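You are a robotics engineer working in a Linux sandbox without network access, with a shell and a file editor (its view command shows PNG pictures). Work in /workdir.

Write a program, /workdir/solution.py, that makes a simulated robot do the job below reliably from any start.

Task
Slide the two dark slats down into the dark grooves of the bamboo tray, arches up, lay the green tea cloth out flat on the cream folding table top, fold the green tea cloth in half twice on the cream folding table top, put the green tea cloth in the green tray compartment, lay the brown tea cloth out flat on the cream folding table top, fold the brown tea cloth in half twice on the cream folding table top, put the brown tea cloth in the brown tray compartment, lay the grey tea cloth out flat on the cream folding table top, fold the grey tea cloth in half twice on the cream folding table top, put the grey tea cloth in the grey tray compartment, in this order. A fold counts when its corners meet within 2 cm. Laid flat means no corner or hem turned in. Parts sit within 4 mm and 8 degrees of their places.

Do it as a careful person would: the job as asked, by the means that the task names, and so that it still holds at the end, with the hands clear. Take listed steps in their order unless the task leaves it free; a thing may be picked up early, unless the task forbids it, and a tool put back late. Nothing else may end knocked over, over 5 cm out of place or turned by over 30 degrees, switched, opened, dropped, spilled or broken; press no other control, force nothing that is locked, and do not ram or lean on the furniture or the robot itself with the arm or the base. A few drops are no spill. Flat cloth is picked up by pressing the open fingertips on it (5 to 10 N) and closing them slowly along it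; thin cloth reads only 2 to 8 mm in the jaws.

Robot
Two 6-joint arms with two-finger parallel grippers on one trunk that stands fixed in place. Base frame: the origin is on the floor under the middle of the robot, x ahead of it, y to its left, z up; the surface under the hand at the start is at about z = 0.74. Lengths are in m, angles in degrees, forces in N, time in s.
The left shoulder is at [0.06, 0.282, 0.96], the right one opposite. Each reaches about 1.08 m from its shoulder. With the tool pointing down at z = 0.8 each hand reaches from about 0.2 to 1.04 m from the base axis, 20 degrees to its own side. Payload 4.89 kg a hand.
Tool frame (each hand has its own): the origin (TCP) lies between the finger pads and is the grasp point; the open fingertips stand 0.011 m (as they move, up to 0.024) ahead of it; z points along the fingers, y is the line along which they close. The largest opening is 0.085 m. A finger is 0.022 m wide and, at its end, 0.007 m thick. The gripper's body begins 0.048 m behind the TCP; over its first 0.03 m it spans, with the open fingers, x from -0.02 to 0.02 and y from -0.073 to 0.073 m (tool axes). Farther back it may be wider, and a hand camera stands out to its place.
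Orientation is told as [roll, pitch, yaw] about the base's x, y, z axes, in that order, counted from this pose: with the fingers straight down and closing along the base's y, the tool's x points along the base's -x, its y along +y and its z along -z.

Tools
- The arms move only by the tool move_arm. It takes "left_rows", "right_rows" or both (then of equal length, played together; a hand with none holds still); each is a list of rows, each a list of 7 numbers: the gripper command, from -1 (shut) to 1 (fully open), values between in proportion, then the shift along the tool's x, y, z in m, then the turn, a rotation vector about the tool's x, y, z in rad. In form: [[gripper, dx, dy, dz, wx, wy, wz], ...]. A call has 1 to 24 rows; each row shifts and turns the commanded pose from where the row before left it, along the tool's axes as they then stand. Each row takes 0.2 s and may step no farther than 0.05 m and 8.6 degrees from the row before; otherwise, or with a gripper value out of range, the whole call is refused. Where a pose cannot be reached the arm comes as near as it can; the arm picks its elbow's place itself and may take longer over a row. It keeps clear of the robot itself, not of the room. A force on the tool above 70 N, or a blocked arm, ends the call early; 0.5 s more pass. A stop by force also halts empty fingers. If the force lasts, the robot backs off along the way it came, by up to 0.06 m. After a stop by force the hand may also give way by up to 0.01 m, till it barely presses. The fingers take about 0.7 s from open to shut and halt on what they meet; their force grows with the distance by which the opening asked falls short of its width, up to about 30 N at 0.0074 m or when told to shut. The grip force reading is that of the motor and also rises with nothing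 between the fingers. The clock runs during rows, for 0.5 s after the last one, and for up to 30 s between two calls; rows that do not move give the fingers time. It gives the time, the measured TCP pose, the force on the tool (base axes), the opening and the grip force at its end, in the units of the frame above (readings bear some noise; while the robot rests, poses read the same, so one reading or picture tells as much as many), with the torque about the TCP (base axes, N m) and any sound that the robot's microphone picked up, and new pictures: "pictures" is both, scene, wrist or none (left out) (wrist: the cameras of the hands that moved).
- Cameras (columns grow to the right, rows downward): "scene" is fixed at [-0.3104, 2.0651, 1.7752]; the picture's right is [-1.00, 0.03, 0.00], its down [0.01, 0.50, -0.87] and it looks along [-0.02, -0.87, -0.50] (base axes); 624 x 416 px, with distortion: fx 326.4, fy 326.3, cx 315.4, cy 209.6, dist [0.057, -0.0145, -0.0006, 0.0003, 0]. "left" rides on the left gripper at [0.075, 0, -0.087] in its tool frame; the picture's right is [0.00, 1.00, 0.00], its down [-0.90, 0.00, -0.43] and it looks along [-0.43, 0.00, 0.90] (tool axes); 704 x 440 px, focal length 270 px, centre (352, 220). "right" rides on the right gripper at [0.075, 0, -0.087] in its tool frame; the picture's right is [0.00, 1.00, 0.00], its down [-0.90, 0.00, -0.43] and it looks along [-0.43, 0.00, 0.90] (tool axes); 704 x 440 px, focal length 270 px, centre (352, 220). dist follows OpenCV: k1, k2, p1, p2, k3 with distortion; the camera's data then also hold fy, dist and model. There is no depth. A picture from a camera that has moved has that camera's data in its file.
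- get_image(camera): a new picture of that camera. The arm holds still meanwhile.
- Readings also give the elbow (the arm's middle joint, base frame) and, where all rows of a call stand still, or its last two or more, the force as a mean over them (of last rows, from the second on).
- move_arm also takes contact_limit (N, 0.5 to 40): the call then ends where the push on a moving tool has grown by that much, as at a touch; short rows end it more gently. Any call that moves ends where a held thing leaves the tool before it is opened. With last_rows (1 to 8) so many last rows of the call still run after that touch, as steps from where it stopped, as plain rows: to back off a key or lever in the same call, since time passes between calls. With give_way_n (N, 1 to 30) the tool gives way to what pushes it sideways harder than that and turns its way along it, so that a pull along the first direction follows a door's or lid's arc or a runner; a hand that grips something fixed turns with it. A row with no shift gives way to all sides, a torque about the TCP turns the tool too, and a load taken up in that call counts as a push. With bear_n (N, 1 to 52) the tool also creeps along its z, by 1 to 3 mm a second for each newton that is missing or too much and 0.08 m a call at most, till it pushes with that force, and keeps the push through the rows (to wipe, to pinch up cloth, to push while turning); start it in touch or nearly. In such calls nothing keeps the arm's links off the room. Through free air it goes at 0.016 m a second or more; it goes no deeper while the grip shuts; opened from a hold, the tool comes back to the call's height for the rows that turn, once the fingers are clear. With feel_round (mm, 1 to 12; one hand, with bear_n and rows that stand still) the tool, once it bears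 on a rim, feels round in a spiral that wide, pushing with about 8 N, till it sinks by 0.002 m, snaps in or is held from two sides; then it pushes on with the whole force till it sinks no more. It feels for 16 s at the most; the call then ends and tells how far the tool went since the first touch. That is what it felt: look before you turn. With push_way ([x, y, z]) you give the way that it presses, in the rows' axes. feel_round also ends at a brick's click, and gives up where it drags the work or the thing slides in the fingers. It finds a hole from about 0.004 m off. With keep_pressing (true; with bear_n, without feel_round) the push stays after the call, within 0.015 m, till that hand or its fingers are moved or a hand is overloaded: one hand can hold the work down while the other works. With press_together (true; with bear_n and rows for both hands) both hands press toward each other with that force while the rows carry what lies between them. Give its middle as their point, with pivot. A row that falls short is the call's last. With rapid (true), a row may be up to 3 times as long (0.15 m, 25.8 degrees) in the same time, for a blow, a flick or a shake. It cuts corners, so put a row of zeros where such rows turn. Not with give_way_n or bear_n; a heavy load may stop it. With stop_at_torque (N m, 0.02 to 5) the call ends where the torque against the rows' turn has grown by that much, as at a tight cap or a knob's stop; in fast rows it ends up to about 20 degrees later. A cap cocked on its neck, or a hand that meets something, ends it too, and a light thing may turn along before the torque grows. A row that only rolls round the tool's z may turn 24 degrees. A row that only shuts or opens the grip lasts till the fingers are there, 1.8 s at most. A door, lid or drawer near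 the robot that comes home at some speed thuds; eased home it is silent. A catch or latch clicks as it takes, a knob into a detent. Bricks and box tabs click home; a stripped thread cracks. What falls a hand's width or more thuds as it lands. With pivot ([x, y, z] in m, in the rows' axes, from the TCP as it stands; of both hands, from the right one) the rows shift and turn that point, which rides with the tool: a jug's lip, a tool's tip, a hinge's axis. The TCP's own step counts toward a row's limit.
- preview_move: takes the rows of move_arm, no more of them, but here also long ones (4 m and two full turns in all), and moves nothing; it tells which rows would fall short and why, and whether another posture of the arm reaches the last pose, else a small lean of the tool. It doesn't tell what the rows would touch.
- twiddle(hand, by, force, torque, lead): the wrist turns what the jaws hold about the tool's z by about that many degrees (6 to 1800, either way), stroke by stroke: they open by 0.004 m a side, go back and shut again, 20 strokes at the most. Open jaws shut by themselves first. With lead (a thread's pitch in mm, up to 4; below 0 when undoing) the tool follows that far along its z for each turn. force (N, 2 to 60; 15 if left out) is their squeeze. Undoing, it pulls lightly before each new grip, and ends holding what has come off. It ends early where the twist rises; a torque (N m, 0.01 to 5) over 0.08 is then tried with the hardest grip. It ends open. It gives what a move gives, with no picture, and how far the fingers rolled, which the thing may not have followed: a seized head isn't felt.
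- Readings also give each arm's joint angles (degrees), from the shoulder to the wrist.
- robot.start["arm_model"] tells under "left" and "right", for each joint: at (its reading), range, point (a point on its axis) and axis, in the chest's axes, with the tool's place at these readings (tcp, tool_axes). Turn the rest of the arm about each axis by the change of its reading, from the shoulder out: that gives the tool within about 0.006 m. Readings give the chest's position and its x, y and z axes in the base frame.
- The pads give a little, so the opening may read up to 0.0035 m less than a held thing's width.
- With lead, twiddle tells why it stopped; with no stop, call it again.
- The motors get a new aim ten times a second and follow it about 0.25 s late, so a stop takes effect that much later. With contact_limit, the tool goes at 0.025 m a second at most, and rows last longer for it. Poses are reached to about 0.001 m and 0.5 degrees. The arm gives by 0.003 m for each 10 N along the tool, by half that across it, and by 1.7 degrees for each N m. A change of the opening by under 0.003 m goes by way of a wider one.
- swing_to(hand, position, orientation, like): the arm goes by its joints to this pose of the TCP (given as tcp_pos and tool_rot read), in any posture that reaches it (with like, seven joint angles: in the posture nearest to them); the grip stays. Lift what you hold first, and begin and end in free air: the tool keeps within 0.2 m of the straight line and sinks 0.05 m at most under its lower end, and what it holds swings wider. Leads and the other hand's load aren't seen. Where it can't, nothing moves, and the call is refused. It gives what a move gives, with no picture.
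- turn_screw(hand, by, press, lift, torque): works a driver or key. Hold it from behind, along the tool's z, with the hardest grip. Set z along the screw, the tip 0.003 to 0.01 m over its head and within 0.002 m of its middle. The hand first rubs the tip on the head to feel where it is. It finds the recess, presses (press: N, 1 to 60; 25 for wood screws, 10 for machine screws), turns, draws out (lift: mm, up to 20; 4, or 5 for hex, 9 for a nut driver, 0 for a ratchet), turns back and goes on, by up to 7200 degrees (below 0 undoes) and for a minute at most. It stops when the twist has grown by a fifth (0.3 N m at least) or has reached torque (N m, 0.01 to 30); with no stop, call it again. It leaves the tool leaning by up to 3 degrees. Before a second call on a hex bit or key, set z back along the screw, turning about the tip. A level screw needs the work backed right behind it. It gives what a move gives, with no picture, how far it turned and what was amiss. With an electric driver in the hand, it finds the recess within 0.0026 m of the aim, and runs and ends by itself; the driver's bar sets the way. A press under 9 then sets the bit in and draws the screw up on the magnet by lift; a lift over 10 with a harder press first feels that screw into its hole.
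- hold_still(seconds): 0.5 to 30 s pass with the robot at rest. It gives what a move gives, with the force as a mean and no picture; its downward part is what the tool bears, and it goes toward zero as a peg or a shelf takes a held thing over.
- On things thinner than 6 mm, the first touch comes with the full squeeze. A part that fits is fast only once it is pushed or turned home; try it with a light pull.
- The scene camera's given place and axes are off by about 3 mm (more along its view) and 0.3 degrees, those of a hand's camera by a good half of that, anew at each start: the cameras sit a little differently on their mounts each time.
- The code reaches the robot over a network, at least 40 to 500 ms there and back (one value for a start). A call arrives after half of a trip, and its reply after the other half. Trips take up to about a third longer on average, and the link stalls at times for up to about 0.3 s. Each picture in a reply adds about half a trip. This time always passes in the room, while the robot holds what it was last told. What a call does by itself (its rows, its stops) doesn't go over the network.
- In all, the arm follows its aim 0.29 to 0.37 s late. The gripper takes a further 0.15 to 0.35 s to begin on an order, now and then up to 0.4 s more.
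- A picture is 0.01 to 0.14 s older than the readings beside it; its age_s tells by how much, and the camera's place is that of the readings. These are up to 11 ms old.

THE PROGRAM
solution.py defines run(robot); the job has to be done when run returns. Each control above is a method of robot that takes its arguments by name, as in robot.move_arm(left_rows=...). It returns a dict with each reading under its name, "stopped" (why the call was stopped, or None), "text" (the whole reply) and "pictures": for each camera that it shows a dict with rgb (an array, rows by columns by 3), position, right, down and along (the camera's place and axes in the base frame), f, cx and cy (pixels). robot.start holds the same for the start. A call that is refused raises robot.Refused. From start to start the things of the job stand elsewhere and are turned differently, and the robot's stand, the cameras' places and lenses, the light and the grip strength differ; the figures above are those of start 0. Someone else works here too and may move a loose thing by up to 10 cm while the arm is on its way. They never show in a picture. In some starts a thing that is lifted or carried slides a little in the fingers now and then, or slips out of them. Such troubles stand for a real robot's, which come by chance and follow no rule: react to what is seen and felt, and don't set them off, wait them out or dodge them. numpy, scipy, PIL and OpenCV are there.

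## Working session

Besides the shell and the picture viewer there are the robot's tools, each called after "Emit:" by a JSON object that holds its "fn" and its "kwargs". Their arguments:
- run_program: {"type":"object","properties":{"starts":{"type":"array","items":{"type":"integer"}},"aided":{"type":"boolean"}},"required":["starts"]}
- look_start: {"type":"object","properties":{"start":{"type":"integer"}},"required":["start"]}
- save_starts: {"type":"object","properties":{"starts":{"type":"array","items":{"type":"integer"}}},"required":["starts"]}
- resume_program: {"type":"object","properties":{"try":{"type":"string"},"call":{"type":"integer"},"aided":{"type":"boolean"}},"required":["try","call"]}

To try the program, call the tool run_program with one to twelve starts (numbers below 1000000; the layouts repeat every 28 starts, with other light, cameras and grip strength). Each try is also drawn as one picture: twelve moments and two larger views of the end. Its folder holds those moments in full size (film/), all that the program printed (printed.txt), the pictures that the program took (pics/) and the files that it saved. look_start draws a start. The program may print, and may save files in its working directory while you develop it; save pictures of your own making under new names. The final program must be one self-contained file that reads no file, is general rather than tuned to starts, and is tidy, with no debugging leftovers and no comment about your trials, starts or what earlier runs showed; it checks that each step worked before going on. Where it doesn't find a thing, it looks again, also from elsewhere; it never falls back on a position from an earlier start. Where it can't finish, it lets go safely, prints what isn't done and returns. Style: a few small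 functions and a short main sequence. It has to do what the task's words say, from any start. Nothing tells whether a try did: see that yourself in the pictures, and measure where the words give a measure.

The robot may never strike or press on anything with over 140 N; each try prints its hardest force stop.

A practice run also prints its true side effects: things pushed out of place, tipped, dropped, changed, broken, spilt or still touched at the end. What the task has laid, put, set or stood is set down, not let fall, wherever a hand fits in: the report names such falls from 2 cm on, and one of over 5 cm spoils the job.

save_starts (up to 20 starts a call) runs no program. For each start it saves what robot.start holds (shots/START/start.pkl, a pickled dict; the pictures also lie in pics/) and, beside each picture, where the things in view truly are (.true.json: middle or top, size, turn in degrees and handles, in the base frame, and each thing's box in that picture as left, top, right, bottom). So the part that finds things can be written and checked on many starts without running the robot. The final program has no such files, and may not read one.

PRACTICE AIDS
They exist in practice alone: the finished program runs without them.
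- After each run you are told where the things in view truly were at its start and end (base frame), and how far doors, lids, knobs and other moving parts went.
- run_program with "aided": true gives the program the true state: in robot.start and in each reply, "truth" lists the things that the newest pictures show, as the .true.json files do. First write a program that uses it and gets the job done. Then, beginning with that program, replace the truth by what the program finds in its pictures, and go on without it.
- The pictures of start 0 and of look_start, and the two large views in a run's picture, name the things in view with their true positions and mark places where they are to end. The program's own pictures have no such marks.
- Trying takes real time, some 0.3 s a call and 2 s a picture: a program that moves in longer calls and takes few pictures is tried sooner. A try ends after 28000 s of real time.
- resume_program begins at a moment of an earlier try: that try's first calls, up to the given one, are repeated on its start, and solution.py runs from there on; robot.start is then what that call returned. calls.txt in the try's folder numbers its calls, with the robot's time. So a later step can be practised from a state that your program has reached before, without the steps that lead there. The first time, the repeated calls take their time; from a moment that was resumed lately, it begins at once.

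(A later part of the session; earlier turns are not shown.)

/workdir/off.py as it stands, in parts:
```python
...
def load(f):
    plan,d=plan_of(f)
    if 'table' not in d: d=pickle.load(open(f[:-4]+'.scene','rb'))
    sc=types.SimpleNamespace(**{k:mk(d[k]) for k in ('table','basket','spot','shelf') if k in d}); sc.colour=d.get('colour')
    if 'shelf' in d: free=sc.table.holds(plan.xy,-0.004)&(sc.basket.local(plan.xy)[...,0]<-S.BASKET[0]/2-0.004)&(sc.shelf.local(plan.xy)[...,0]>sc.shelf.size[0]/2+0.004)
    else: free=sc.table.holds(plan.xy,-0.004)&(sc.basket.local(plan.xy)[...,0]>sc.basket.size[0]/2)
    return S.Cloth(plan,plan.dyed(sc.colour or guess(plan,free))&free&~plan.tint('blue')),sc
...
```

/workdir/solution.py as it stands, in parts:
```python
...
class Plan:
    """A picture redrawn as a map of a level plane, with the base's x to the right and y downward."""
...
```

Emit:
{"fn": "run_program", "kwargs": {"starts": [0,1,3,5,6,9,11,14,16,19,24,27], "aided": true}}

```text
start 0: the program ran to its end; ended at 64 s after 43 calls; force stops 0; side effects: none; picture: runs/015_start0/film.png
truly, at the start (base frame, m): bamboo tray middle [0.651, -0.229, 0.756], turned -135.0 degrees; dark slat middle [0.419, 0.003, 0.765], turned -135.0 degrees; dark slat middle [0.447, -0.025, 0.765], turned -135.0 degrees; green tea cloth middle [0.67, 0.042, 0.758]; cream folding table top top [0.992, 0.152, 0.74], turned -135.0 degrees; green tray compartment top [0.534, -0.112, 0.747], turned -135.0 degrees; brown tea cloth middle [0.787, -0.087, 0.758]; brown tray compartment top [0.651, -0.229, 0.747], turned -135.0 degrees; grey tea cloth middle [0.904, -0.209, 0.761]; grey tray compartment top [0.767, -0.346, 0.747], turned -135.0 degrees;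 narrow basket middle [0.785, -0.081, 0.757], turned -137.0 degrees
truly, at the end (base frame, m): bamboo tray middle [0.651, -0.229, 0.756], turned -135.0 degrees; dark slat middle [0.592, -0.171, 0.768], turned -135.0 degrees; dark slat middle [0.709, -0.289, 0.768], turned -135.0 degrees; green tea cloth middle [0.67, 0.042, 0.758]; cream folding table top top [0.992, 0.152, 0.74], turned -135.0 degrees; green tray compartment top [0.534, -0.113, 0.747], turned -135.0 degrees; brown tea cloth middle [0.787, -0.087, 0.758]; brown tray compartment top [0.651, -0.229, 0.747], turned -135.0 degrees; grey tea cloth middle [0.904, -0.209, 0.761]; grey tray compartment top [0.767, -0.346, 0.747], turned -135.0 degrees; narrow basket middle [0.785, -0.081, 0.757], turned -137.0 degrees

start 1: the program ran to its end; ended at 57 s after 43 calls; force stops 0; side effects: none; picture: runs/015_start1/film.png
truly, at the start (base frame, m): bamboo tray middle [0.577, -0.172, 0.756], turned -134.0 degrees; dark slat middle [0.336, 0.093, 0.761], turned -137.0 degrees; dark slat middle [0.376, 0.045, 0.765], turned -135.0 degrees; green tea cloth middle [0.625, 0.111, 0.758]; cream folding table top top [0.922, 0.223, 0.74], turned -135.0 degrees; green tray compartment top [0.458, -0.057, 0.747], turned -134.0 degrees; brown tea cloth middle [0.766, 0.008, 0.758]; brown tray compartment top [0.577, -0.172, 0.747], turned -134.0 degrees; grey tea cloth middle [0.905, -0.088, 0.761]; grey tray compartment top [0.695, -0.287, 0.747], turned -134.0 degrees; narrow basket middle [0.763, 0.013, 0.757], turned -126.0 degrees
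truly, at the end (base frame, m): bamboo tray middle [0.577, -0.172, 0.756], turned -134.0 degrees; dark slat middle [0.518, -0.114, 0.768], turned -134.0 degrees; dark slat middle [0.635, -0.23, 0.768], turned -134.0 degrees; green tea cloth middle [0.625, 0.111, 0.758]; cream folding table top top [0.922, 0.223, 0.74], turned -135.0 degrees; green tray compartment top [0.458, -0.057, 0.747], turned -134.0 degrees; brown tea cloth middle [0.766, 0.008, 0.758]; brown tray compartment top [0.577, -0.172, 0.747], turned -134.0 degrees; grey tea cloth middle [0.905, -0.088, 0.761]; grey tray compartment top [0.695, -0.287, 0.747], turned -134.0 degrees; narrow basket middle [0.763, 0.013, 0.757], turned -126.0 degrees

start 3: the program ran to its end; ended at 65 s after 43 calls; force stops 0; side effects: none; picture: runs/015_start3/film.png
truly, at the start (base frame, m): bamboo tray middle [0.628, -0.225, 0.756], turned 45.0 degrees; dark slat middle [0.448, -0.021, 0.761], turned -135.0 degrees; dark slat middle [0.412, 0.01, 0.765], turned -135.0 degrees; green tea cloth middle [0.734, 0.107, 0.758]; cream folding table top top [0.957, 0.188, 0.74], turned -135.0 degrees; green tray compartment top [0.745, -0.341, 0.747], turned 45.0 degrees; brown tea cloth middle [0.847, -0.025, 0.758]; brown tray compartment top [0.628, -0.225, 0.747], turned 45.0 degrees; grey tea cloth middle [0.961, -0.15, 0.761]; grey tray compartment top [0.51, -0.109, 0.747], turned 45.0 degrees
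truly, at the end (base frame, m): bamboo tray middle [0.628, -0.224, 0.756], turned 45.0 degrees; dark slat middle [0.687, -0.282, 0.781], turned -135.0 degrees; dark slat middle [0.57, -0.165, 0.768], turned -135.0 degrees; green tea cloth middle [0.734, 0.107, 0.758]; cream folding table top top [0.957, 0.188, 0.74], turned -135.0 degrees; green tray compartment top [0.745, -0.34, 0.747], turned 45.0 degrees; brown tea cloth middle [0.847, -0.025, 0.758]; brown tray compartment top [0.628, -0.224, 0.747], turned 45.0 degrees; grey tea cloth middle [0.961, -0.15, 0.761]; grey tray compartment top [0.511, -0.108, 0.747], turned 45.0 degrees; narrow basket middle [0.846, -0.019, 0.757], turned -139.0 degrees

start 5: the program ran to its end; ended at 59 s after 43 calls; force stops 0; side effects: none; picture: runs/015_start5/film.png
truly, at the start (base frame, m): bamboo tray middle [0.683, -0.207, 0.756], turned -135.0 degrees; dark slat middle [0.442, 0.061, 0.761], turned -137.0 degrees; dark slat middle [0.482, 0.01, 0.765], turned -135.0 degrees; green tea cloth middle [0.715, 0.19, 0.758]; cream folding table top top [1.028, 0.188, 0.74], turned -135.0 degrees; green tray compartment top [0.566, -0.091, 0.747], turned -135.0 degrees; brown tea cloth middle [0.825, 0.055, 0.758]; brown tray compartment top [0.683, -0.207, 0.747], turned -135.0 degrees; grey tea cloth middle [0.936, -0.073, 0.761]; grey tray compartment top [0.8, -0.323, 0.747], turned -135.0 degrees; narrow basket middle [0.824, 0.061, 0.757], turned -140.0 degrees
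truly, at the end (base frame, m): bamboo tray middle [0.683, -0.208, 0.756], turned -135.0 degrees; dark slat middle [0.623, -0.15, 0.768], turned -135.0 degrees; dark slat middle [0.742, -0.266, 0.768], turned -135.0 degrees; green tea cloth middle [0.715, 0.19, 0.758]; cream folding table top top [1.028, 0.188, 0.74], turned -135.0 degrees; green tray compartment top [0.565, -0.092, 0.747], turned -135.0 degrees; brown tea cloth middle [0.825, 0.055, 0.758]; brown tray compartment top [0.683, -0.208, 0.747], turned -135.0 degrees; grey tea cloth middle [0.936, -0.073, 0.761]; grey tray compartment top [0.8, -0.324, 0.747], turned -135.0 degrees; narrow basket middle [0.824, 0.061, 0.757], turned -140.0 degrees

start 6: the program ran to its end; ended at 70 s after 43 calls; force stops 0; side effects: none; picture: runs/015_start6/film.png
truly, at the start (base frame, m): bamboo tray middle [0.647, -0.238, 0.756], turned -136.0 degrees; dark slat middle [0.39, 0.009, 0.761], turned -136.0 degrees; dark slat middle [0.447, -0.025, 0.765], turned -135.0 degrees; green tea cloth middle [0.593, 0.088, 0.758]; cream folding table top top [0.992, 0.152, 0.74], turned -135.0 degrees; green tray compartment top [0.532, -0.12, 0.747], turned -136.0 degrees; brown tea cloth middle [0.723, -0.027, 0.758]; brown tray compartment top [0.647, -0.238, 0.747], turned -136.0 degrees; grey tea cloth middle [0.853, -0.136, 0.761]; grey tray compartment top [0.762, -0.356, 0.747], turned -136.0 degrees; narrow basket middle [0.721, -0.022, 0.757], turned -131.0 degrees
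truly, at the end (base frame, m): bamboo tray middle [0.647, -0.238, 0.756], turned -136.0 degrees; dark slat middle [0.59, -0.178, 0.768], turned -136.0 degrees; dark slat middle [0.704, -0.297, 0.768], turned -136.0 degrees; green tea cloth middle [0.593, 0.088, 0.758]; cream folding table top top [0.992, 0.152, 0.74], turned -135.0 degrees; green tray compartment top [0.532, -0.12, 0.747], turned -136.0 degrees; brown tea cloth middle [0.723, -0.027, 0.758]; brown tray compartment top [0.647, -0.238, 0.747], turned -136.0 degrees; grey tea cloth middle [0.853, -0.136, 0.761]; grey tray compartment top [0.762, -0.356, 0.747], turned -136.0 degrees; narrow basket middle [0.721, -0.022, 0.757], turned -131.0 degrees

start 9: the program ran to its end; ended at 81 s after 43 calls; force stops 0; side effects: none; picture: runs/015_start9/film.png
truly, at the start (base frame, m): bamboo tray middle [0.658, -0.169, 0.756], turned -135.0 degrees; dark slat middle [0.397, 0.09, 0.761], turned -134.0 degrees; dark slat middle [0.461, 0.024, 0.761], turned -137.0 degrees; green tea cloth middle [0.705, 0.09, 0.758]; cream folding table top top [0.992, 0.223, 0.74], turned -135.0 degrees; green tray compartment top [0.542, -0.053, 0.747], turned -135.0 degrees; brown tea cloth middle [0.819, -0.043, 0.758]; brown tray compartment top [0.658, -0.169, 0.747], turned -135.0 degrees; grey tea cloth middle [0.932, -0.168, 0.761]; grey tray compartment top [0.775, -0.286, 0.747], turned -135.0 degrees; narrow basket middle [0.817, -0.037, 0.757], turned -139.0 degrees
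truly, at the end (base frame, m): bamboo tray middle [0.659, -0.169, 0.756], turned -136.0 degrees; dark slat middle [0.602, -0.109, 0.768], turned -135.0 degrees; dark slat middle [0.716, -0.228, 0.768], turned -135.0 degrees; green tea cloth middle [0.705, 0.09, 0.758]; cream folding table top top [0.992, 0.223, 0.74], turned -135.0 degrees; green tray compartment top [0.544, -0.051, 0.747], turned -136.0 degrees; brown tea cloth middle [0.819, -0.043, 0.758]; brown tray compartment top [0.659, -0.169, 0.747], turned -136.0 degrees; grey tea cloth middle [0.932, -0.168, 0.761]; grey tray compartment top [0.774, -0.286, 0.747], turned -136.0 degrees; narrow basket middle [0.817, -0.037, 0.757], turned -139.0 degrees

start 11: the program ran to its end; ended at 59 s after 43 calls; force stops 0; side effects: none; picture: runs/015_start11/film.png
truly, at the start (base frame, m): bamboo tray middle [0.591, -0.171, 0.756], turned -135.0 degrees; dark slat middle [0.348, 0.074, 0.765], turned -135.0 degrees; dark slat middle [0.376, 0.045, 0.765], turned -135.0 degrees; green tea cloth middle [0.623, 0.243, 0.758]; cream folding table top top [0.922, 0.223, 0.74], turned -135.0 degrees; green tray compartment top [0.475, -0.055, 0.747], turned -135.0 degrees; brown tea cloth middle [0.72, 0.098, 0.758]; brown tray compartment top [0.591, -0.171, 0.747], turned -135.0 degrees; grey tea cloth middle [0.818, -0.04, 0.761]; grey tray compartment top [0.708, -0.288, 0.747], turned -135.0 degrees; narrow basket middle [0.719, 0.104, 0.757], turned -146.0 degrees
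truly, at the end (base frame, m): bamboo tray middle [0.592, -0.172, 0.756], turned -135.0 degrees; dark slat middle [0.532, -0.111, 0.781], turned -136.0 degrees; dark slat middle [0.65, -0.231, 0.768], turned -135.0 degrees; green tea cloth middle [0.623, 0.243, 0.758]; cream folding table top top [0.922, 0.223, 0.74], turned -135.0 degrees; green tray compartment top [0.475, -0.055, 0.747], turned -135.0 degrees; brown tea cloth middle [0.72, 0.098, 0.758]; brown tray compartment top [0.592, -0.172, 0.747], turned -135.0 degrees; grey tea cloth middle [0.818, -0.04, 0.761]; grey tray compartment top [0.708, -0.288, 0.747], turned -135.0 degrees; narrow basket middle [0.719, 0.104, 0.757], turned -146.0 degrees

start 14: the program ran to its end; ended at 60 s after 43 calls; force stops 0; side effects: none; picture: runs/015_start14/film.png
truly, at the start (base frame, m): bamboo tray middle [0.615, -0.123, 0.756], turned -135.0 degrees; dark slat middle [0.383, 0.109, 0.765], turned -135.0 degrees; dark slat middle [0.412, 0.081, 0.765], turned -135.0 degrees; green tea cloth middle [0.601, 0.172, 0.758]; cream folding table top top [0.957, 0.258, 0.74], turned -135.0 degrees; green tray compartment top [0.499, -0.006, 0.747], turned -135.0 degrees; brown tea cloth middle [0.731, 0.056, 0.758]; brown tray compartment top [0.615, -0.123, 0.747], turned -135.0 degrees; grey tea cloth middle [0.861, -0.052, 0.761]; grey tray compartment top [0.732, -0.24, 0.747], turned -135.0 degrees; narrow basket middle [0.729, 0.062, 0.757], turned -131.0 degrees
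truly, at the end (base frame, m): bamboo tray middle [0.615, -0.123, 0.756], turned -135.0 degrees; dark slat middle [0.557, -0.065, 0.768], turned -135.0 degrees; dark slat middle [0.673, -0.182, 0.768], turned -135.0 degrees; green tea cloth middle [0.601, 0.172, 0.758]; cream folding table top top [0.957, 0.258, 0.74], turned -135.0 degrees; green tray compartment top [0.499, -0.007, 0.747], turned -135.0 degrees; brown tea cloth middle [0.731, 0.056, 0.758]; brown tray compartment top [0.615, -0.123, 0.747], turned -135.0 degrees; grey tea cloth middle [0.861, -0.052, 0.761]; grey tray compartment top [0.732, -0.24, 0.747], turned -135.0 degrees; narrow basket middle [0.729, 0.062, 0.757], turned -131.0 degrees

start 16: the program ran to its end; ended at 58 s after 43 calls; force stops 0; side effects: none; picture: runs/015_start16/film.png
truly, at the start (base frame, m): bamboo tray middle [0.651, -0.229, 0.756], turned -135.0 degrees; dark slat middle [0.395, 0.024, 0.761], turned -135.0 degrees; dark slat middle [0.447, -0.025, 0.765], turned -135.0 degrees; green tea cloth middle [0.629, 0.079, 0.758]; cream folding table top top [0.992, 0.152, 0.74], turned -135.0 degrees; green tray compartment top [0.534, -0.112, 0.747], turned -135.0 degrees; brown tea cloth middle [0.772, -0.021, 0.758]; brown tray compartment top [0.651, -0.229, 0.747], turned -135.0 degrees; grey tea cloth middle [0.914, -0.113, 0.761]; grey tray compartment top [0.767, -0.346, 0.747], turned -135.0 degrees
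truly, at the end (base frame, m): bamboo tray middle [0.651, -0.229, 0.756], turned -135.0 degrees; dark slat middle [0.591, -0.171, 0.768], turned -135.0 degrees; dark slat middle [0.709, -0.291, 0.792], turned -135.0 degrees; green tea cloth middle [0.629, 0.079, 0.758]; cream folding table top top [0.992, 0.152, 0.74], turned -135.0 degrees; green tray compartment top [0.534, -0.112, 0.747], turned -135.0 degrees; brown tea cloth middle [0.772, -0.021, 0.758]; brown tray compartment top [0.651, -0.229, 0.747], turned -135.0 degrees; grey tea cloth middle [0.914, -0.113, 0.761]; grey tray compartment top [0.767, -0.346, 0.747], turned -135.0 degrees; narrow basket middle [0.769, -0.015, 0.757], turned -124.0 degrees

start 19: the program ran to its end; ended at 53 s after 43 calls; force stops 0; side effects: none; picture: runs/015_start19/film.png
truly, at the start (base frame, m): bamboo tray middle [0.651, -0.229, 0.756], turned -135.0 degrees; dark slat middle [0.401, 0.018, 0.761], turned -137.0 degrees; dark slat middle [0.451, -0.022, 0.765], turned -135.0 degrees; green tea cloth middle [0.763, 0.074, 0.758]; cream folding table top top [0.992, 0.152, 0.74], turned -135.0 degrees; green tray compartment top [0.534, -0.112, 0.747], turned -135.0 degrees; brown tea cloth middle [0.853, -0.075, 0.758]; brown tray compartment top [0.651, -0.229, 0.747], turned -135.0 degrees; grey tea cloth middle [0.944, -0.217, 0.761]; grey tray compartment top [0.767, -0.346, 0.747], turned -135.0 degrees
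truly, at the end (base frame, m): bamboo tray middle [0.651, -0.229, 0.756], turned -135.0 degrees; dark slat middle [0.593, -0.17, 0.768], turned -135.0 degrees; dark slat middle [0.709, -0.287, 0.768], turned -135.0 degrees; green tea cloth middle [0.763, 0.074, 0.758]; cream folding table top top [0.992, 0.152, 0.74], turned -135.0 degrees; green tray compartment top [0.534, -0.112, 0.747], turned -135.0 degrees; brown tea cloth middle [0.853, -0.075, 0.758]; brown tray compartment top [0.651, -0.229, 0.747], turned -135.0 degrees; grey tea cloth middle [0.944, -0.217, 0.761]; grey tray compartment top [0.767, -0.346, 0.747], turned -135.0 degrees; narrow basket middle [0.853, -0.069, 0.757], turned -148.0 degrees

start 24: the program ran to its end; ended at 68 s after 43 calls; force stops 0; side effects: none; picture: runs/015_start24/film.png
truly, at the start (base frame, m): bamboo tray middle [0.592, -0.178, 0.756], turned -136.0 degrees; dark slat middle [0.342, 0.101, 0.761], turned -136.0 degrees; dark slat middle [0.376, 0.045, 0.765], turned -135.0 degrees; green tea cloth middle [0.623, 0.129, 0.758]; cream folding table top top [0.922, 0.223, 0.74], turned -135.0 degrees; green tray compartment top [0.478, -0.059, 0.747], turned -136.0 degrees; brown tea cloth middle [0.745, 0.004, 0.758]; brown tray compartment top [0.592, -0.178, 0.747], turned -136.0 degrees; grey tea cloth middle [0.867, -0.113, 0.761]; grey tray compartment top [0.707, -0.297, 0.747], turned -136.0 degrees; narrow basket middle [0.743, 0.01, 0.757], turned -135.0 degrees
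truly, at the end (base frame, m): bamboo tray middle [0.594, -0.178, 0.756], turned -136.0 degrees; dark slat middle [0.535, -0.119, 0.768], turned -136.0 degrees; dark slat middle [0.652, -0.237, 0.768], turned -136.0 degrees; green tea cloth middle [0.623, 0.129, 0.758]; cream folding table top top [0.922, 0.223, 0.74], turned -135.0 degrees; green tray compartment top [0.479, -0.06, 0.747], turned -136.0 degrees; brown tea cloth middle [0.745, 0.004, 0.758]; brown tray compartment top [0.594, -0.178, 0.747], turned -136.0 degrees; grey tea cloth middle [0.867, -0.113, 0.761]; grey tray compartment top [0.709, -0.296, 0.747], turned -136.0 degrees; narrow basket middle [0.743, 0.01, 0.757], turned -135.0 degrees

start 27: the program ran to its end; ended at 63 s after 43 calls; force stops 0; side effects: none; picture: runs/015_start27/film.png
truly, at the start (base frame, m): bamboo tray middle [0.669, -0.193, 0.756], turned -134.0 degrees; dark slat middle [0.454, 0.038, 0.765], turned -135.0 degrees; dark slat middle [0.482, 0.01, 0.765], turned -135.0 degrees; green tea cloth middle [0.711, 0.117, 0.758]; cream folding table top top [1.028, 0.188, 0.74], turned -135.0 degrees; green tray compartment top [0.551, -0.078, 0.747], turned -134.0 degrees; brown tea cloth middle [0.837, -0.003, 0.758]; brown tray compartment top [0.669, -0.193, 0.747], turned -134.0 degrees; grey tea cloth middle [0.963, -0.116, 0.761]; grey tray compartment top [0.787, -0.309, 0.747], turned -134.0 degrees; narrow basket middle [0.835, 0.003, 0.757], turned -133.0 degrees
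truly, at the end (base frame, m): bamboo tray middle [0.669, -0.193, 0.756], turned -134.0 degrees; dark slat middle [0.611, -0.135, 0.768], turned -135.0 degrees; dark slat middle [0.728, -0.251, 0.768], turned -134.0 degrees; green tea cloth middle [0.711, 0.117, 0.758]; cream folding table top top [1.028, 0.188, 0.74], turned -135.0 degrees; green tray compartment top [0.551, -0.078, 0.747], turned -134.0 degrees; brown tea cloth middle [0.837, -0.003, 0.758]; brown tray compartment top [0.669, -0.193, 0.747], turned -134.0 degrees; grey tea cloth middle [0.963, -0.116, 0.761]; grey tray compartment top [0.787, -0.309, 0.747], turned -134.0 degrees; narrow basket middle [0.835, 0.003, 0.757], turned -133.0 degrees
```

```bash
cd /workdir; for s in 0 1 3 5 6 9 11 14 16 19 24 27; do echo == $s; grep -E '^(over|down|  now|grasp)|STOP' runs/015_start$s/log.txt | grep -v 'STOP.*touch' | grep -v '0.74[04], 0.78' | cut -c1-170; done | head -150
```

```text
== 0
grasp 0.005
over [-0.    -0.003  0.031 -0.2   -0.07   0.071] [0.01, -0.01, 0.02]
  #15 t31 n20 2.6/4s R 0.709 -0.289 h0.052 y45 l0 e[ 0 -2 30] w4.8 STOP row 6 (right hand): the force on the tool changed by as much as was asked; the commanded 
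down [-0.    -0.002  0.022 -0.2   -0.07   0.071] [-1.   1.2 -0.3] [-0.03, -0.03, 0.0] stopped in row 6 (right hand): the force on the tool changed by as much as was asked
  now [-0.001 -0.082] [0.747, 0.789] -135.0 0
grasp 0.005
over [ 0.003  0.     0.031 -0.1   -0.071 -0.071] [-0.02, 0.0, 0.0]
  #30 t59 n20 5.2/9s R 0.593 -0.170 h0.029 y45 l0 e[0 0 7] w5.0 STOP row 19 (right hand): the force on the tool changed by as much as was asked; the commanded
down [-0.     0.    -0.001 -0.1   -0.071 -0.071] [0.6 0.3 1.4] [0.0, -0.03, 0.01] stopped in row 19 (right hand): the force on the tool changed by as much as was asked; t
  now [-0.001  0.083] [0.747, 0.789] -135.0 0
  now [-0.001 -0.083] [0.747, 0.789] -135.0 0
== 1
grasp 0.005
over [ 0.002 -0.001  0.033  0.     0.074 -0.211] [-0.03, 0.05, 0.02]
  #15 t28 n21 2.1/4s R 0.638 -0.230 h0.054 y46 l0 e[ 2  0 32] w4.9 STOP row 7 (right hand): the force on the tool changed by as much as was asked; the commanded 
down [ 0.002 -0.     0.024  0.     0.074 -0.211] [ 0.3 -1.2  0.3] [0.03, -0.03, -0.01] stopped in row 7 (right hand): the force on the tool changed by as much as was aske
  now [0.023 0.357] [0.74, 0.782] -137.0 0
  now [-0.001 -0.082] [0.747, 0.789] -134.0 0
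grasp 0.005
over [ 0.001 -0.001  0.031  0.2    0.138  0.144] [0.01, 0.02, 0.02]
  #30 t53 n20 4.8/7s R 0.518 -0.114 h0.032 y46 l0 e[0 1 6] w5.3 STOP row 19 (right hand): the force on the tool changed by as much as was asked; the commanded
down [-0.     0.001 -0.002 -0.1    0.211  0.074] [ 0.1 -0.7 -1.1] [0.02, 0.03, -0.05] stopped in row 19 (right hand): the force on the tool changed by as much as was aske
  now [0.001 0.083] [0.747, 0.789] -134.0 0
  now [-0.001 -0.082] [0.747, 0.789] -134.0 0
== 3
grasp 0.005
over [ 0.    -0.002  0.033  0.    -0.071 -0.212] [-0.01, 0.01, 0.01]
  #15 t32 n21 2.4/3s R 0.688 -0.285 h0.061 y45 l0 e[ 2 -2 35] w4.9 STOP row 6 (right hand): the force on the tool changed by as much as was asked; the commanded 
down [ 0.002 -0.002  0.027  0.     0.071 -0.212] [0.1 0.5 0.4] [0.09, -0.07, 0.03] stopped in row 6 (right hand): the force on the tool changed by as much as was asked; t
  now [ 0.001 -0.083] [0.747, 0.814] -135.0 10
grasp 0.005
over [-0.001 -0.004  0.033 -0.3    0.212  0.07 ] [0.01, -0.01, -0.01]
  #30 t59 n21 5.2/11s R 0.570 -0.165 h0.031 y45 l0 e[1 2 9] w4.9 STOP row 20 (right hand): the force on the tool changed by as much as was asked; the commanded
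down [ 0.001  0.002  0.001 -0.2    0.212  0.07 ] [-0.1 -0.3  0.6] [-0.01, 0.01, 0.05] stopped in row 20 (right hand): the force on the tool changed by as much as was aske
  now [ 0.001 -0.082] [0.747, 0.814] -135.0 10
  now [0.001 0.083] [0.747, 0.789] -135.0 0
== 5
grasp 0.005
over [-0.001  0.     0.03   0.    -0.141  0.141] [0.01, -0.01, 0.0]
  #15 t30 n20 4.4/8s R 0.742 -0.266 h0.030 y45 l0 e[ 1 -1  8] w5.2 STOP row 18 (right hand): the force on the tool changed by as much as was asked; the commanded
down [ 0.001 -0.001  0.     0.1   -0.071  0.212] [-0.6  0.4  0. ] [0.03, -0.01, 0.08] stopped in row 18 (right hand): the force on the tool changed by as much as was aske
  now [0.019 0.36 ] [0.74, 0.782] -137.0 0
  now [-0.    -0.083] [0.747, 0.789] -135.0 0
grasp 0.005
over [-0.001  0.001  0.033  0.001 -0.071  0.354] [0.0, -0.02, 0.0]
  #30 t54 n21 4.6/8s R 0.624 -0.150 h0.035 y45 l0 e[-1 -1  9] w4.7 STOP row 19 (right hand): the force on the tool changed by as much as was asked; the commanded
down [-0.001 -0.001  0.001  0.    -0.141  0.283] [0.1 0.2 0.8] [-0.08, -0.02, 0.06] stopped in row 19 (right hand): the force on the tool changed by as much as was asked;
  now [-0.002  0.083] [0.747, 0.789] -135.0 0
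  now [-0.    -0.083] [0.747, 0.789] -135.0 0
== 6
grasp 0.005
over [-0.002 -0.     0.032  0.     0.072  0.069] [0.02, 0.01, 0.01]
  #15 t34 n21 2.9/5s R 0.702 -0.297 h0.053 y44 l0 e[-2  0 31] w4.8 STOP row 7 (right hand): the force on the tool changed by as much as was asked; the commanded 
down [-0.002  0.     0.023  0.     0.002  0.141] [-0.2 -0.4  0.4] [-0.02, 0.01, 0.0] stopped in row 7 (right hand): the force on the tool changed by as much as was asked;
  now [-0.013  0.356] [0.74, 0.782] -136.0 0
  now [ 0.    -0.082] [0.747, 0.789] -136.0 0
grasp 0.005
over [ 0.    -0.001  0.031 -0.1    0.005  0.283] [0.01, -0.01, 0.01]
  #30 t63 n21 5.3/9s R 0.590 -0.178 h0.033 y44 l0 e[0 0 7] w4.6 STOP row 19 (right hand): the force on the tool changed by as much as was asked; the commanded
down [-0.     0.    -0.001 -0.1    0.005  0.283] [0.  0.8 0.3] [0.01, -0.03, 0.04] stopped in row 19 (right hand): the force on the tool changed by as much as was asked; 
  now [0.001 0.083] [0.747, 0.789] -136.0 0
  now [ 0.    -0.082] [0.747, 0.789] -136.0 0
== 9
grasp 0.005
over [ 0.005  0.004  0.034 -0.4   -0.072 -0.212] [-0.03, -0.02, -0.02]
  #15 t40 n22 5.8/8s R 0.716 -0.228 h0.035 y45 l0 e[ 0 -1  9] w4.8 STOP row 20 (right hand): the force on the tool changed by as much as was asked; the commanded
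down [-0.    -0.001  0.001  0.    -0.071 -0.071] [ 0.4 -0.2  0.7] [0.04, -0.01, 0.0] stopped in row 20 (right hand): the force on the tool changed by as much as was asked
  now [-0.001  0.368] [0.74, 0.782] -134.0 0
  now [-0.004 -0.083] [0.747, 0.789] -135.0 0
grasp 0.005
over [-0.004 -0.004  0.032  0.1    0.071  0.071] [0.04, 0.0, 0.01]
  #30 t73 n21 5.7/11s R 0.601 -0.110 h0.034 y45 l0 e[1 0 8] w5.3 STOP row 20 (right hand): the force on the tool changed by as much as was asked; the commanded
down [0.001 0.    0.    0.    0.141 0.141] [0.1 0.6 0.9] [0.03, -0.02, -0.06] stopped in row 20 (right hand): the force on the tool changed by as much as was asked; the c
  now [0.003 0.082] [0.747, 0.789] -135.0 0
  now [-0.001 -0.083] [0.747, 0.789] -135.0 0
== 11
grasp 0.005
over [-0.001  0.002  0.029 -0.2    0.001  0.283] [0.02, 0.0, 0.0]
  #15 t32 n19 4.8/10s R 0.650 -0.231 h0.029 y45 l0 e[ 1 -1  7] w4.6 STOP row 19 (right hand): the force on the tool changed by as much as was asked; the commanded
down [ 0.001 -0.001 -0.001 -0.1   -0.071 -0.212] [-0.5 -1.2  1.2] [0.0, 0.02, 0.01] stopped in row 19 (right hand): the force on the tool changed by as much as was asked;
  now [-0.001 -0.084] [0.747, 0.789] -135.0 0
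grasp 0.005
over [-0.002  0.001  0.031 -0.1    0.142  0.283] [0.01, 0.03, -0.02]
  #30 t54 n20 1.5/2s R 0.531 -0.111 h0.060 y45 l0 e[-1  1 38] w4.8 STOP row 3 (right hand): the force on the tool changed by as much as was asked; the commanded 
down [-0.001  0.001  0.03  -0.2    0.142  0.141] [ 0.4 -1.1 -0.3] [-0.03, 0.0, -0.03] stopped in row 3 (right hand): the force on the tool changed by as much as was asked
  now [0.001 0.084] [0.747, 0.814] -136.0 9
  now [-0.001 -0.084] [0.747, 0.789] -135.0 0
== 14
grasp 0.005
over [ 0.004 -0.002  0.032  0.1    0.071 -0.071] [-0.03, 0.02, -0.02]
  #15 t30 n21 2.3/3s R 0.675 -0.184 h0.053 y45 l0 e[ 2 -2 31] w5.0 STOP row 6 (right hand): the force on the tool changed by as much as was asked; the commanded 
down [ 0.002 -0.002  0.023  0.1    0.071 -0.071] [ 0.9 -0.3  0.6] [-0.02, 0.03, 0.01] stopped in row 6 (right hand): the force on the tool changed by as much as was asked
  now [-0.001 -0.083] [0.747, 0.789] -135.0 0
grasp 0.005
over [0.    0.001 0.032 0.2   0.141 0.   ] [-0.01, 0.0, -0.01]
  #30 t55 n21 5.0/8s R 0.558 -0.064 h0.030 y45 l0 e[2 0 8] w4.9 STOP row 20 (right hand): the force on the tool changed by as much as was asked; the commanded
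down [ 0.002  0.    -0.     0.1    0.141  0.   ] [-0.1 -0.6 -0.4] [0.01, 0.0, -0.03] stopped in row 20 (right hand): the force on the tool changed by as much as was asked
  now [0.    0.082] [0.747, 0.789] -135.0 0
  now [-0.001 -0.083] [0.747, 0.789] -135.0 0
== 16
grasp 0.005
over [ 0.005 -0.001  0.031 -0.3    0.001  0.141] [0.0, 0.01, 0.02]
  #15 t30 n20 2.4/4s R 0.713 -0.289 h0.053 y45 l0 e[ 3 -1 31] w4.9 STOP row 6 (right hand): the force on the tool changed by as much as was asked; the commanded 
down [ 0.003 -0.001  0.023 -0.2   -0.07   0.071] [ 0.9 -0.1  1.1] [-0.04, 0.09, 0.02] stopped in row 6 (right hand): the force on the tool changed by as much as was asked
  now [-0.002  0.36 ] [0.74, 0.782] -135.0 0
  now [-0.004 -0.086] [0.771, 0.814] -135.0 1
grasp 0.005
over [ 0.001  0.004  0.033  0.301 -0.069 -0.354] [-0.02, -0.01, 0.01]
  #30 t53 n21 2.4/4s R 0.594 -0.170 h0.057 y45 l0 e[ 1  0 31] w4.6 STOP row 7 (right hand): the force on the tool changed by as much as was asked; the commanded 
down [ 0.001  0.     0.023  0.301 -0.069 -0.354] [ 0.  0. -1.] [-0.01, -0.01, 0.03] stopped in row 7 (right hand): the force on the tool changed by as much as was asked; 
  now [-0.001  0.083] [0.747, 0.789] -135.0 0
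  now [-0.003 -0.085] [0.771, 0.814] -135.0 1
== 19
grasp 0.005
over [ 0.001  0.006  0.037 -0.3   -0.141  0.142] [0.01, 0.0, 0.01]
  #15 t27 n23 2.3/4s R 0.711 -0.284 h0.056 y45 l0 e[ 1  3 34] w4.9 STOP row 7 (right hand): the force on the tool changed by as much as was asked; the commanded 
down [ 0.001  0.003  0.026 -0.3   -0.14   0.284] [ 1.  -0.4 -0.6] [0.02, 0.01, -0.02] stopped in row 7 (right hand): the force on the tool changed by as much as was asked
  now [-0.002  0.351] [0.74, 0.782] -137.0 0
  now [-0.    -0.082] [0.747, 0.789] -135.0 0
grasp 0.005
over [ 0.003 -0.001  0.034 -0.1    0.283 -0.142] [-0.02, 0.0, -0.01]
  #30 t48 n22 2.3/3s R 0.597 -0.171 h0.059 y45 l0 e[ 4 -1 33] w4.7 STOP row 7 (right hand): the force on the tool changed by as much as was asked; the commanded 
down [ 0.004 -0.001  0.025 -0.1    0.283 -0.142] [-0.6  0.4  0.6] [-0.06, 0.06, -0.03] stopped in row 7 (right hand): the force on the tool changed by as much as was aske
  now [0.001 0.083] [0.747, 0.789] -135.0 0
  now [-0.    -0.082] [0.747, 0.789] -135.0 0
== 24
grasp 0.005
over [ 0.    -0.     0.028  0.3   -0.14   0.143] [0.0, -0.04, -0.05]
  #15 t35 n19 4.1/7s R 0.652 -0.238 h0.039 y44 l0 e[ 2  0 17] w4.7 STOP row 14 (right hand): the force on the tool changed by as much as was asked; the commanded
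down [ 0.002 -0.     0.009  0.3   -0.211  0.073] [0.9 0.6 1.4] [-0.04, 0.09, -0.06] stopped in row 14 (right hand): the force on the tool changed by as much as was asked;
  now [0.014 0.374] [0.74, 0.782] -136.0 0
  now [ 0.002 -0.084] [0.747, 0.789] -136.0 0
grasp 0.005
over [ 0.002  0.     0.029  0.1    0.07  -0.072] [0.0, 0.01, -0.01]
  #30 t62 n19 2.8/4s R 0.536 -0.119 h0.055 y44 l0 e[ 1  0 29] w4.8 STOP row 7 (right hand): the force on the tool changed by as much as was asked; the commanded 
down [ 0.001  0.     0.021  0.1   -0.    -0.   ] [0.  0.7 1. ] [-0.01, 0.03, 0.0] stopped in row 7 (right hand): the force on the tool changed by as much as was asked; th
  now [-0.     0.082] [0.747, 0.789] -136.0 0
  now [ 0.002 -0.084] [0.747, 0.789] -136.0 0
== 27
grasp 0.004
over [ 0.     0.     0.026 -0.1   -0.072  0.07 ] [-0.04, -0.01, 0.0]
  #15 t32 n18 2.5/4s R 0.730 -0.251 h0.051 y46 l0 e[ 1 -1 29] w4.5 STOP row 6 (right hand): the force on the tool changed by as much as was asked; the commanded 
down [ 0.001 -0.001  0.021  0.    -0.072  0.069] [-0.5 -1.2 -0.1] [0.0, 0.01, -0.02] stopped in row 6 (right hand): the force on the tool changed by as much as was asked;
  now [-0.001 -0.083] [0.747, 0.789] -134.0 0
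grasp 0.005
over [ 0.002  0.     0.026 -0.    -0.141 -0.002] [0.04, -0.01, -0.01]
  #30 t57 n17 3.2/6s R 0.612 -0.135 h0.045 y46 l0 e[ 2  0 23] w4.7 STOP row 9 (right hand): the force on the tool changed by as much as was asked; the commanded 
down [ 0.002  0.     0.015 -0.1   -0.213  0.067] [-1.2  0.8  0.1] [-0.01, 0.04, -0.09] stopped in row 9 (right hand): the force on the tool changed by as much as was aske
  now [0.001 0.082] [0.747, 0.789] -135.0 0
```

```bash
cd /workdir; ls runs/015_start1; python3 - <<'E'
from PIL import Image
import pickle,glob
W=Image.new('RGB',(704*3,440*3))
fs=sorted(glob.glob('/workdir/runs/015_start1/k*.pkl'))
for i,f in enumerate(fs[:9]):
    W.paste(Image.fromarray(pickle.load(open(f,'rb'))['pic']['rgb']),(i%3*704,i//3*440))
W.resize((1800,1125),Image.LANCZOS).save('/workdir/v/a.jpg',quality=90)
E
```

```text
calls.txt
film
film.png
k001_edge.pkl
k002_tray.pkl
k003_rack.pkl
k004_groove.pkl
k005_slat.pkl
k006_held.pkl
k007_over.pkl
k008_down.pkl
k009_seated.pkl
k010_groove.pkl
k011_slat.pkl
k012_held.pkl
k013_over.pkl
k014_down.pkl
k015_seated.pkl
log.txt
pics
printed.txt
solution.py
```

View /workdir/v/a.jpg

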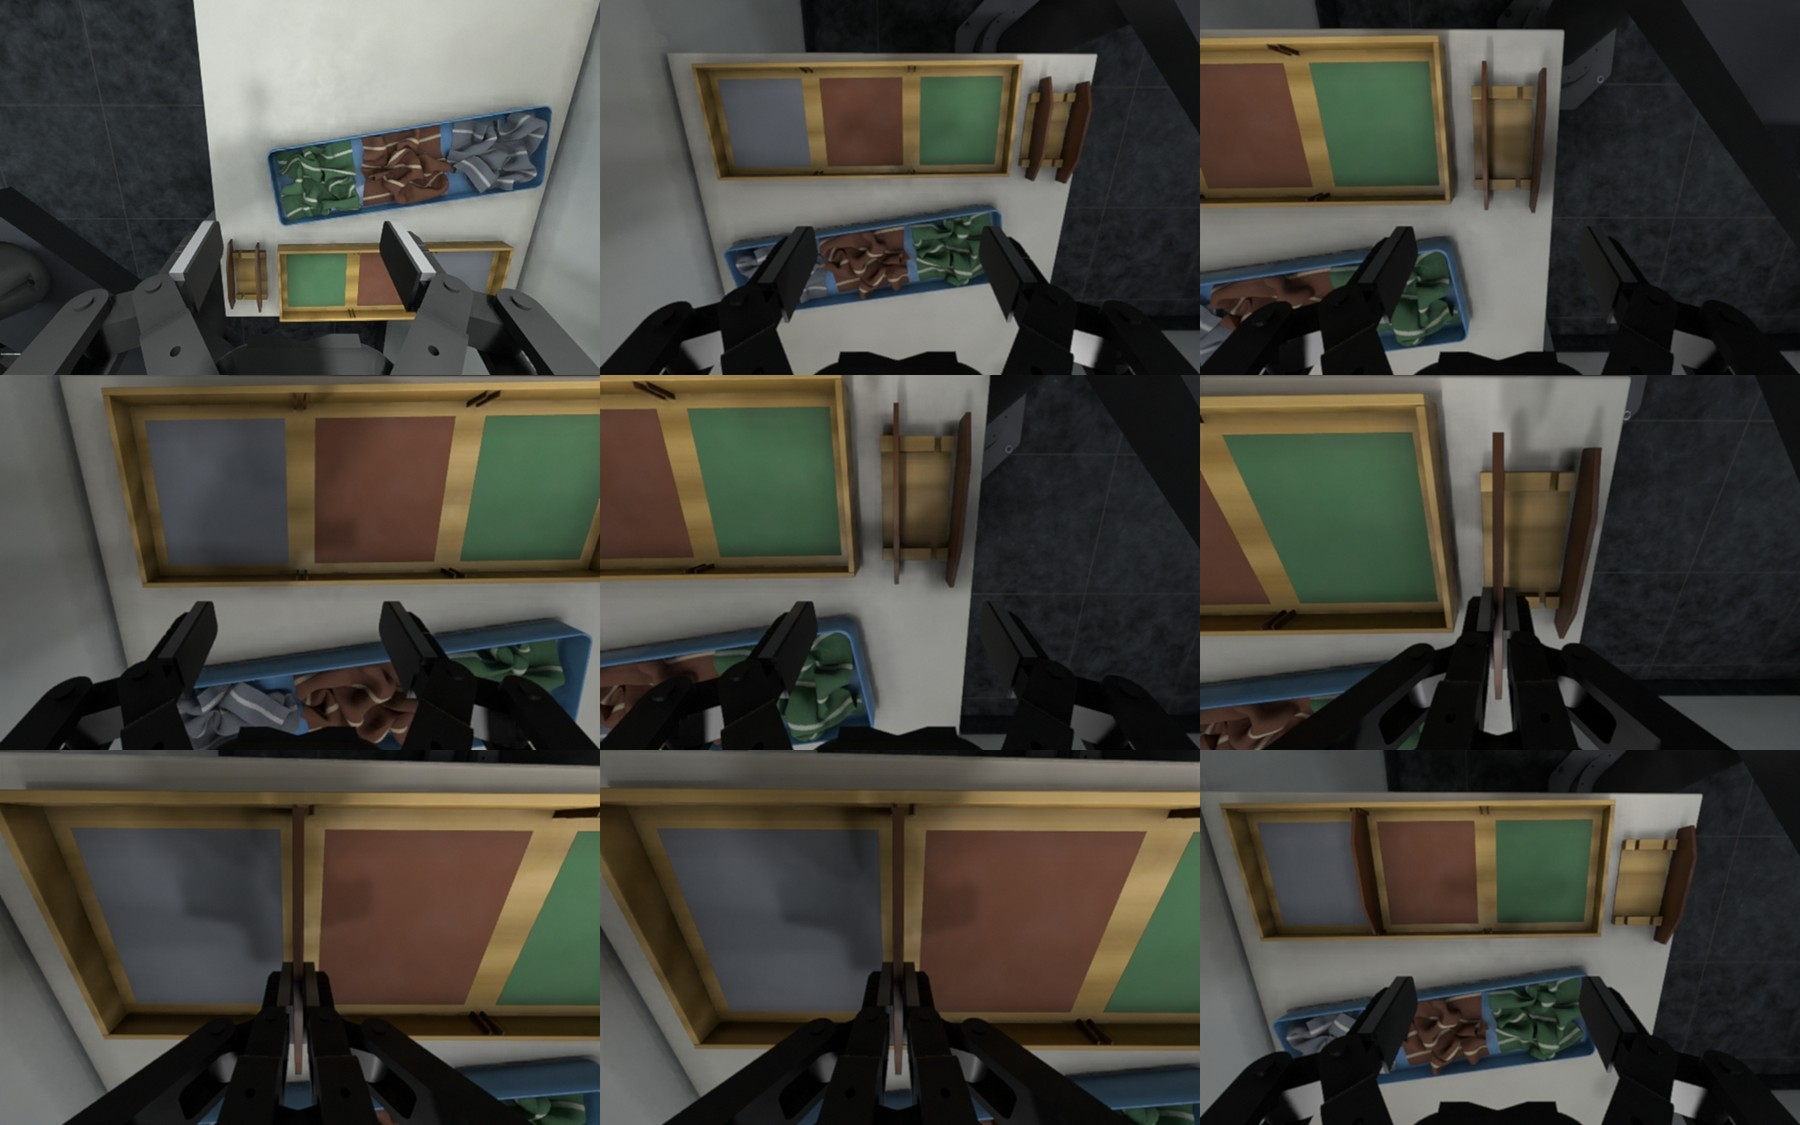

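```bash
cd /workdir; python3 - <<'E'
import sys; sys.path.insert(0,'.')
import solution as S, numpy as np, pickle, glob, cv2
from PIL import Image
ims=[]
for st in [0,1,3,5,6,9,11,14,16,19,24,27]:
    d=pickle.load(open(f'runs/015_start{st}/k005_slat.pkl','rb')); pic=d['pic']; cov=np.unpackbits(d['cov']).reshape(440,704)
    p=S.Plan(pic,cov,d['xy'],0.12,0.022,0.0007)
    rgb=np.clip(p.rgb*200/np.percentile(p.rgb,90),0,255)
    r=p.hue[...,0]; b=p.hue[...,1]
    f=lambda a,lo,hi:np.repeat(np.clip((a-lo)/(hi-lo)*255,0,255)[...,None],3,2)
    im=np.vstack([rgb,f(r+0.5*b,-0.1,0.4),f(p.dark,0,2)]).astype(np.uint8)
    M=cv2.getRotationMatrix2D((171,171),45,1)
    ims.append(np.vstack([cv2.warpAffine(im[k*342:(k+1)*342],M,(342,342))[100:242,20:322] for k in range(3)]))
    c=171; print(st,np.round(p.hue[c-1:c+2,c-1:c+2].mean((0,1)),2),p.dark[c,c].round(2))
Image.fromarray(np.vstack([np.hstack(ims[:6]),np.hstack(ims[6:])])).save('v/a.jpg',quality=90)
E
```

```text
0 [ 0.29 -0.13] 0.5
1 [ 0.32 -0.21] 0.91
3 [ 0.24 -0.06] 0.67
5 [ 0.26 -0.19] 0.59
6 [ 0.28 -0.13] 0.28
9 [ 0.28 -0.13] 0.62
11 [ 0.28 -0.16] 0.7
14 [ 0.27 -0.13] 0.47
16 [ 0.29 -0.13] 0.36
19 [ 0.31 -0.16] 0.58
24 [ 0.28 -0.13] 0.62
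27 [ 0.29 -0.12] 0.57
```

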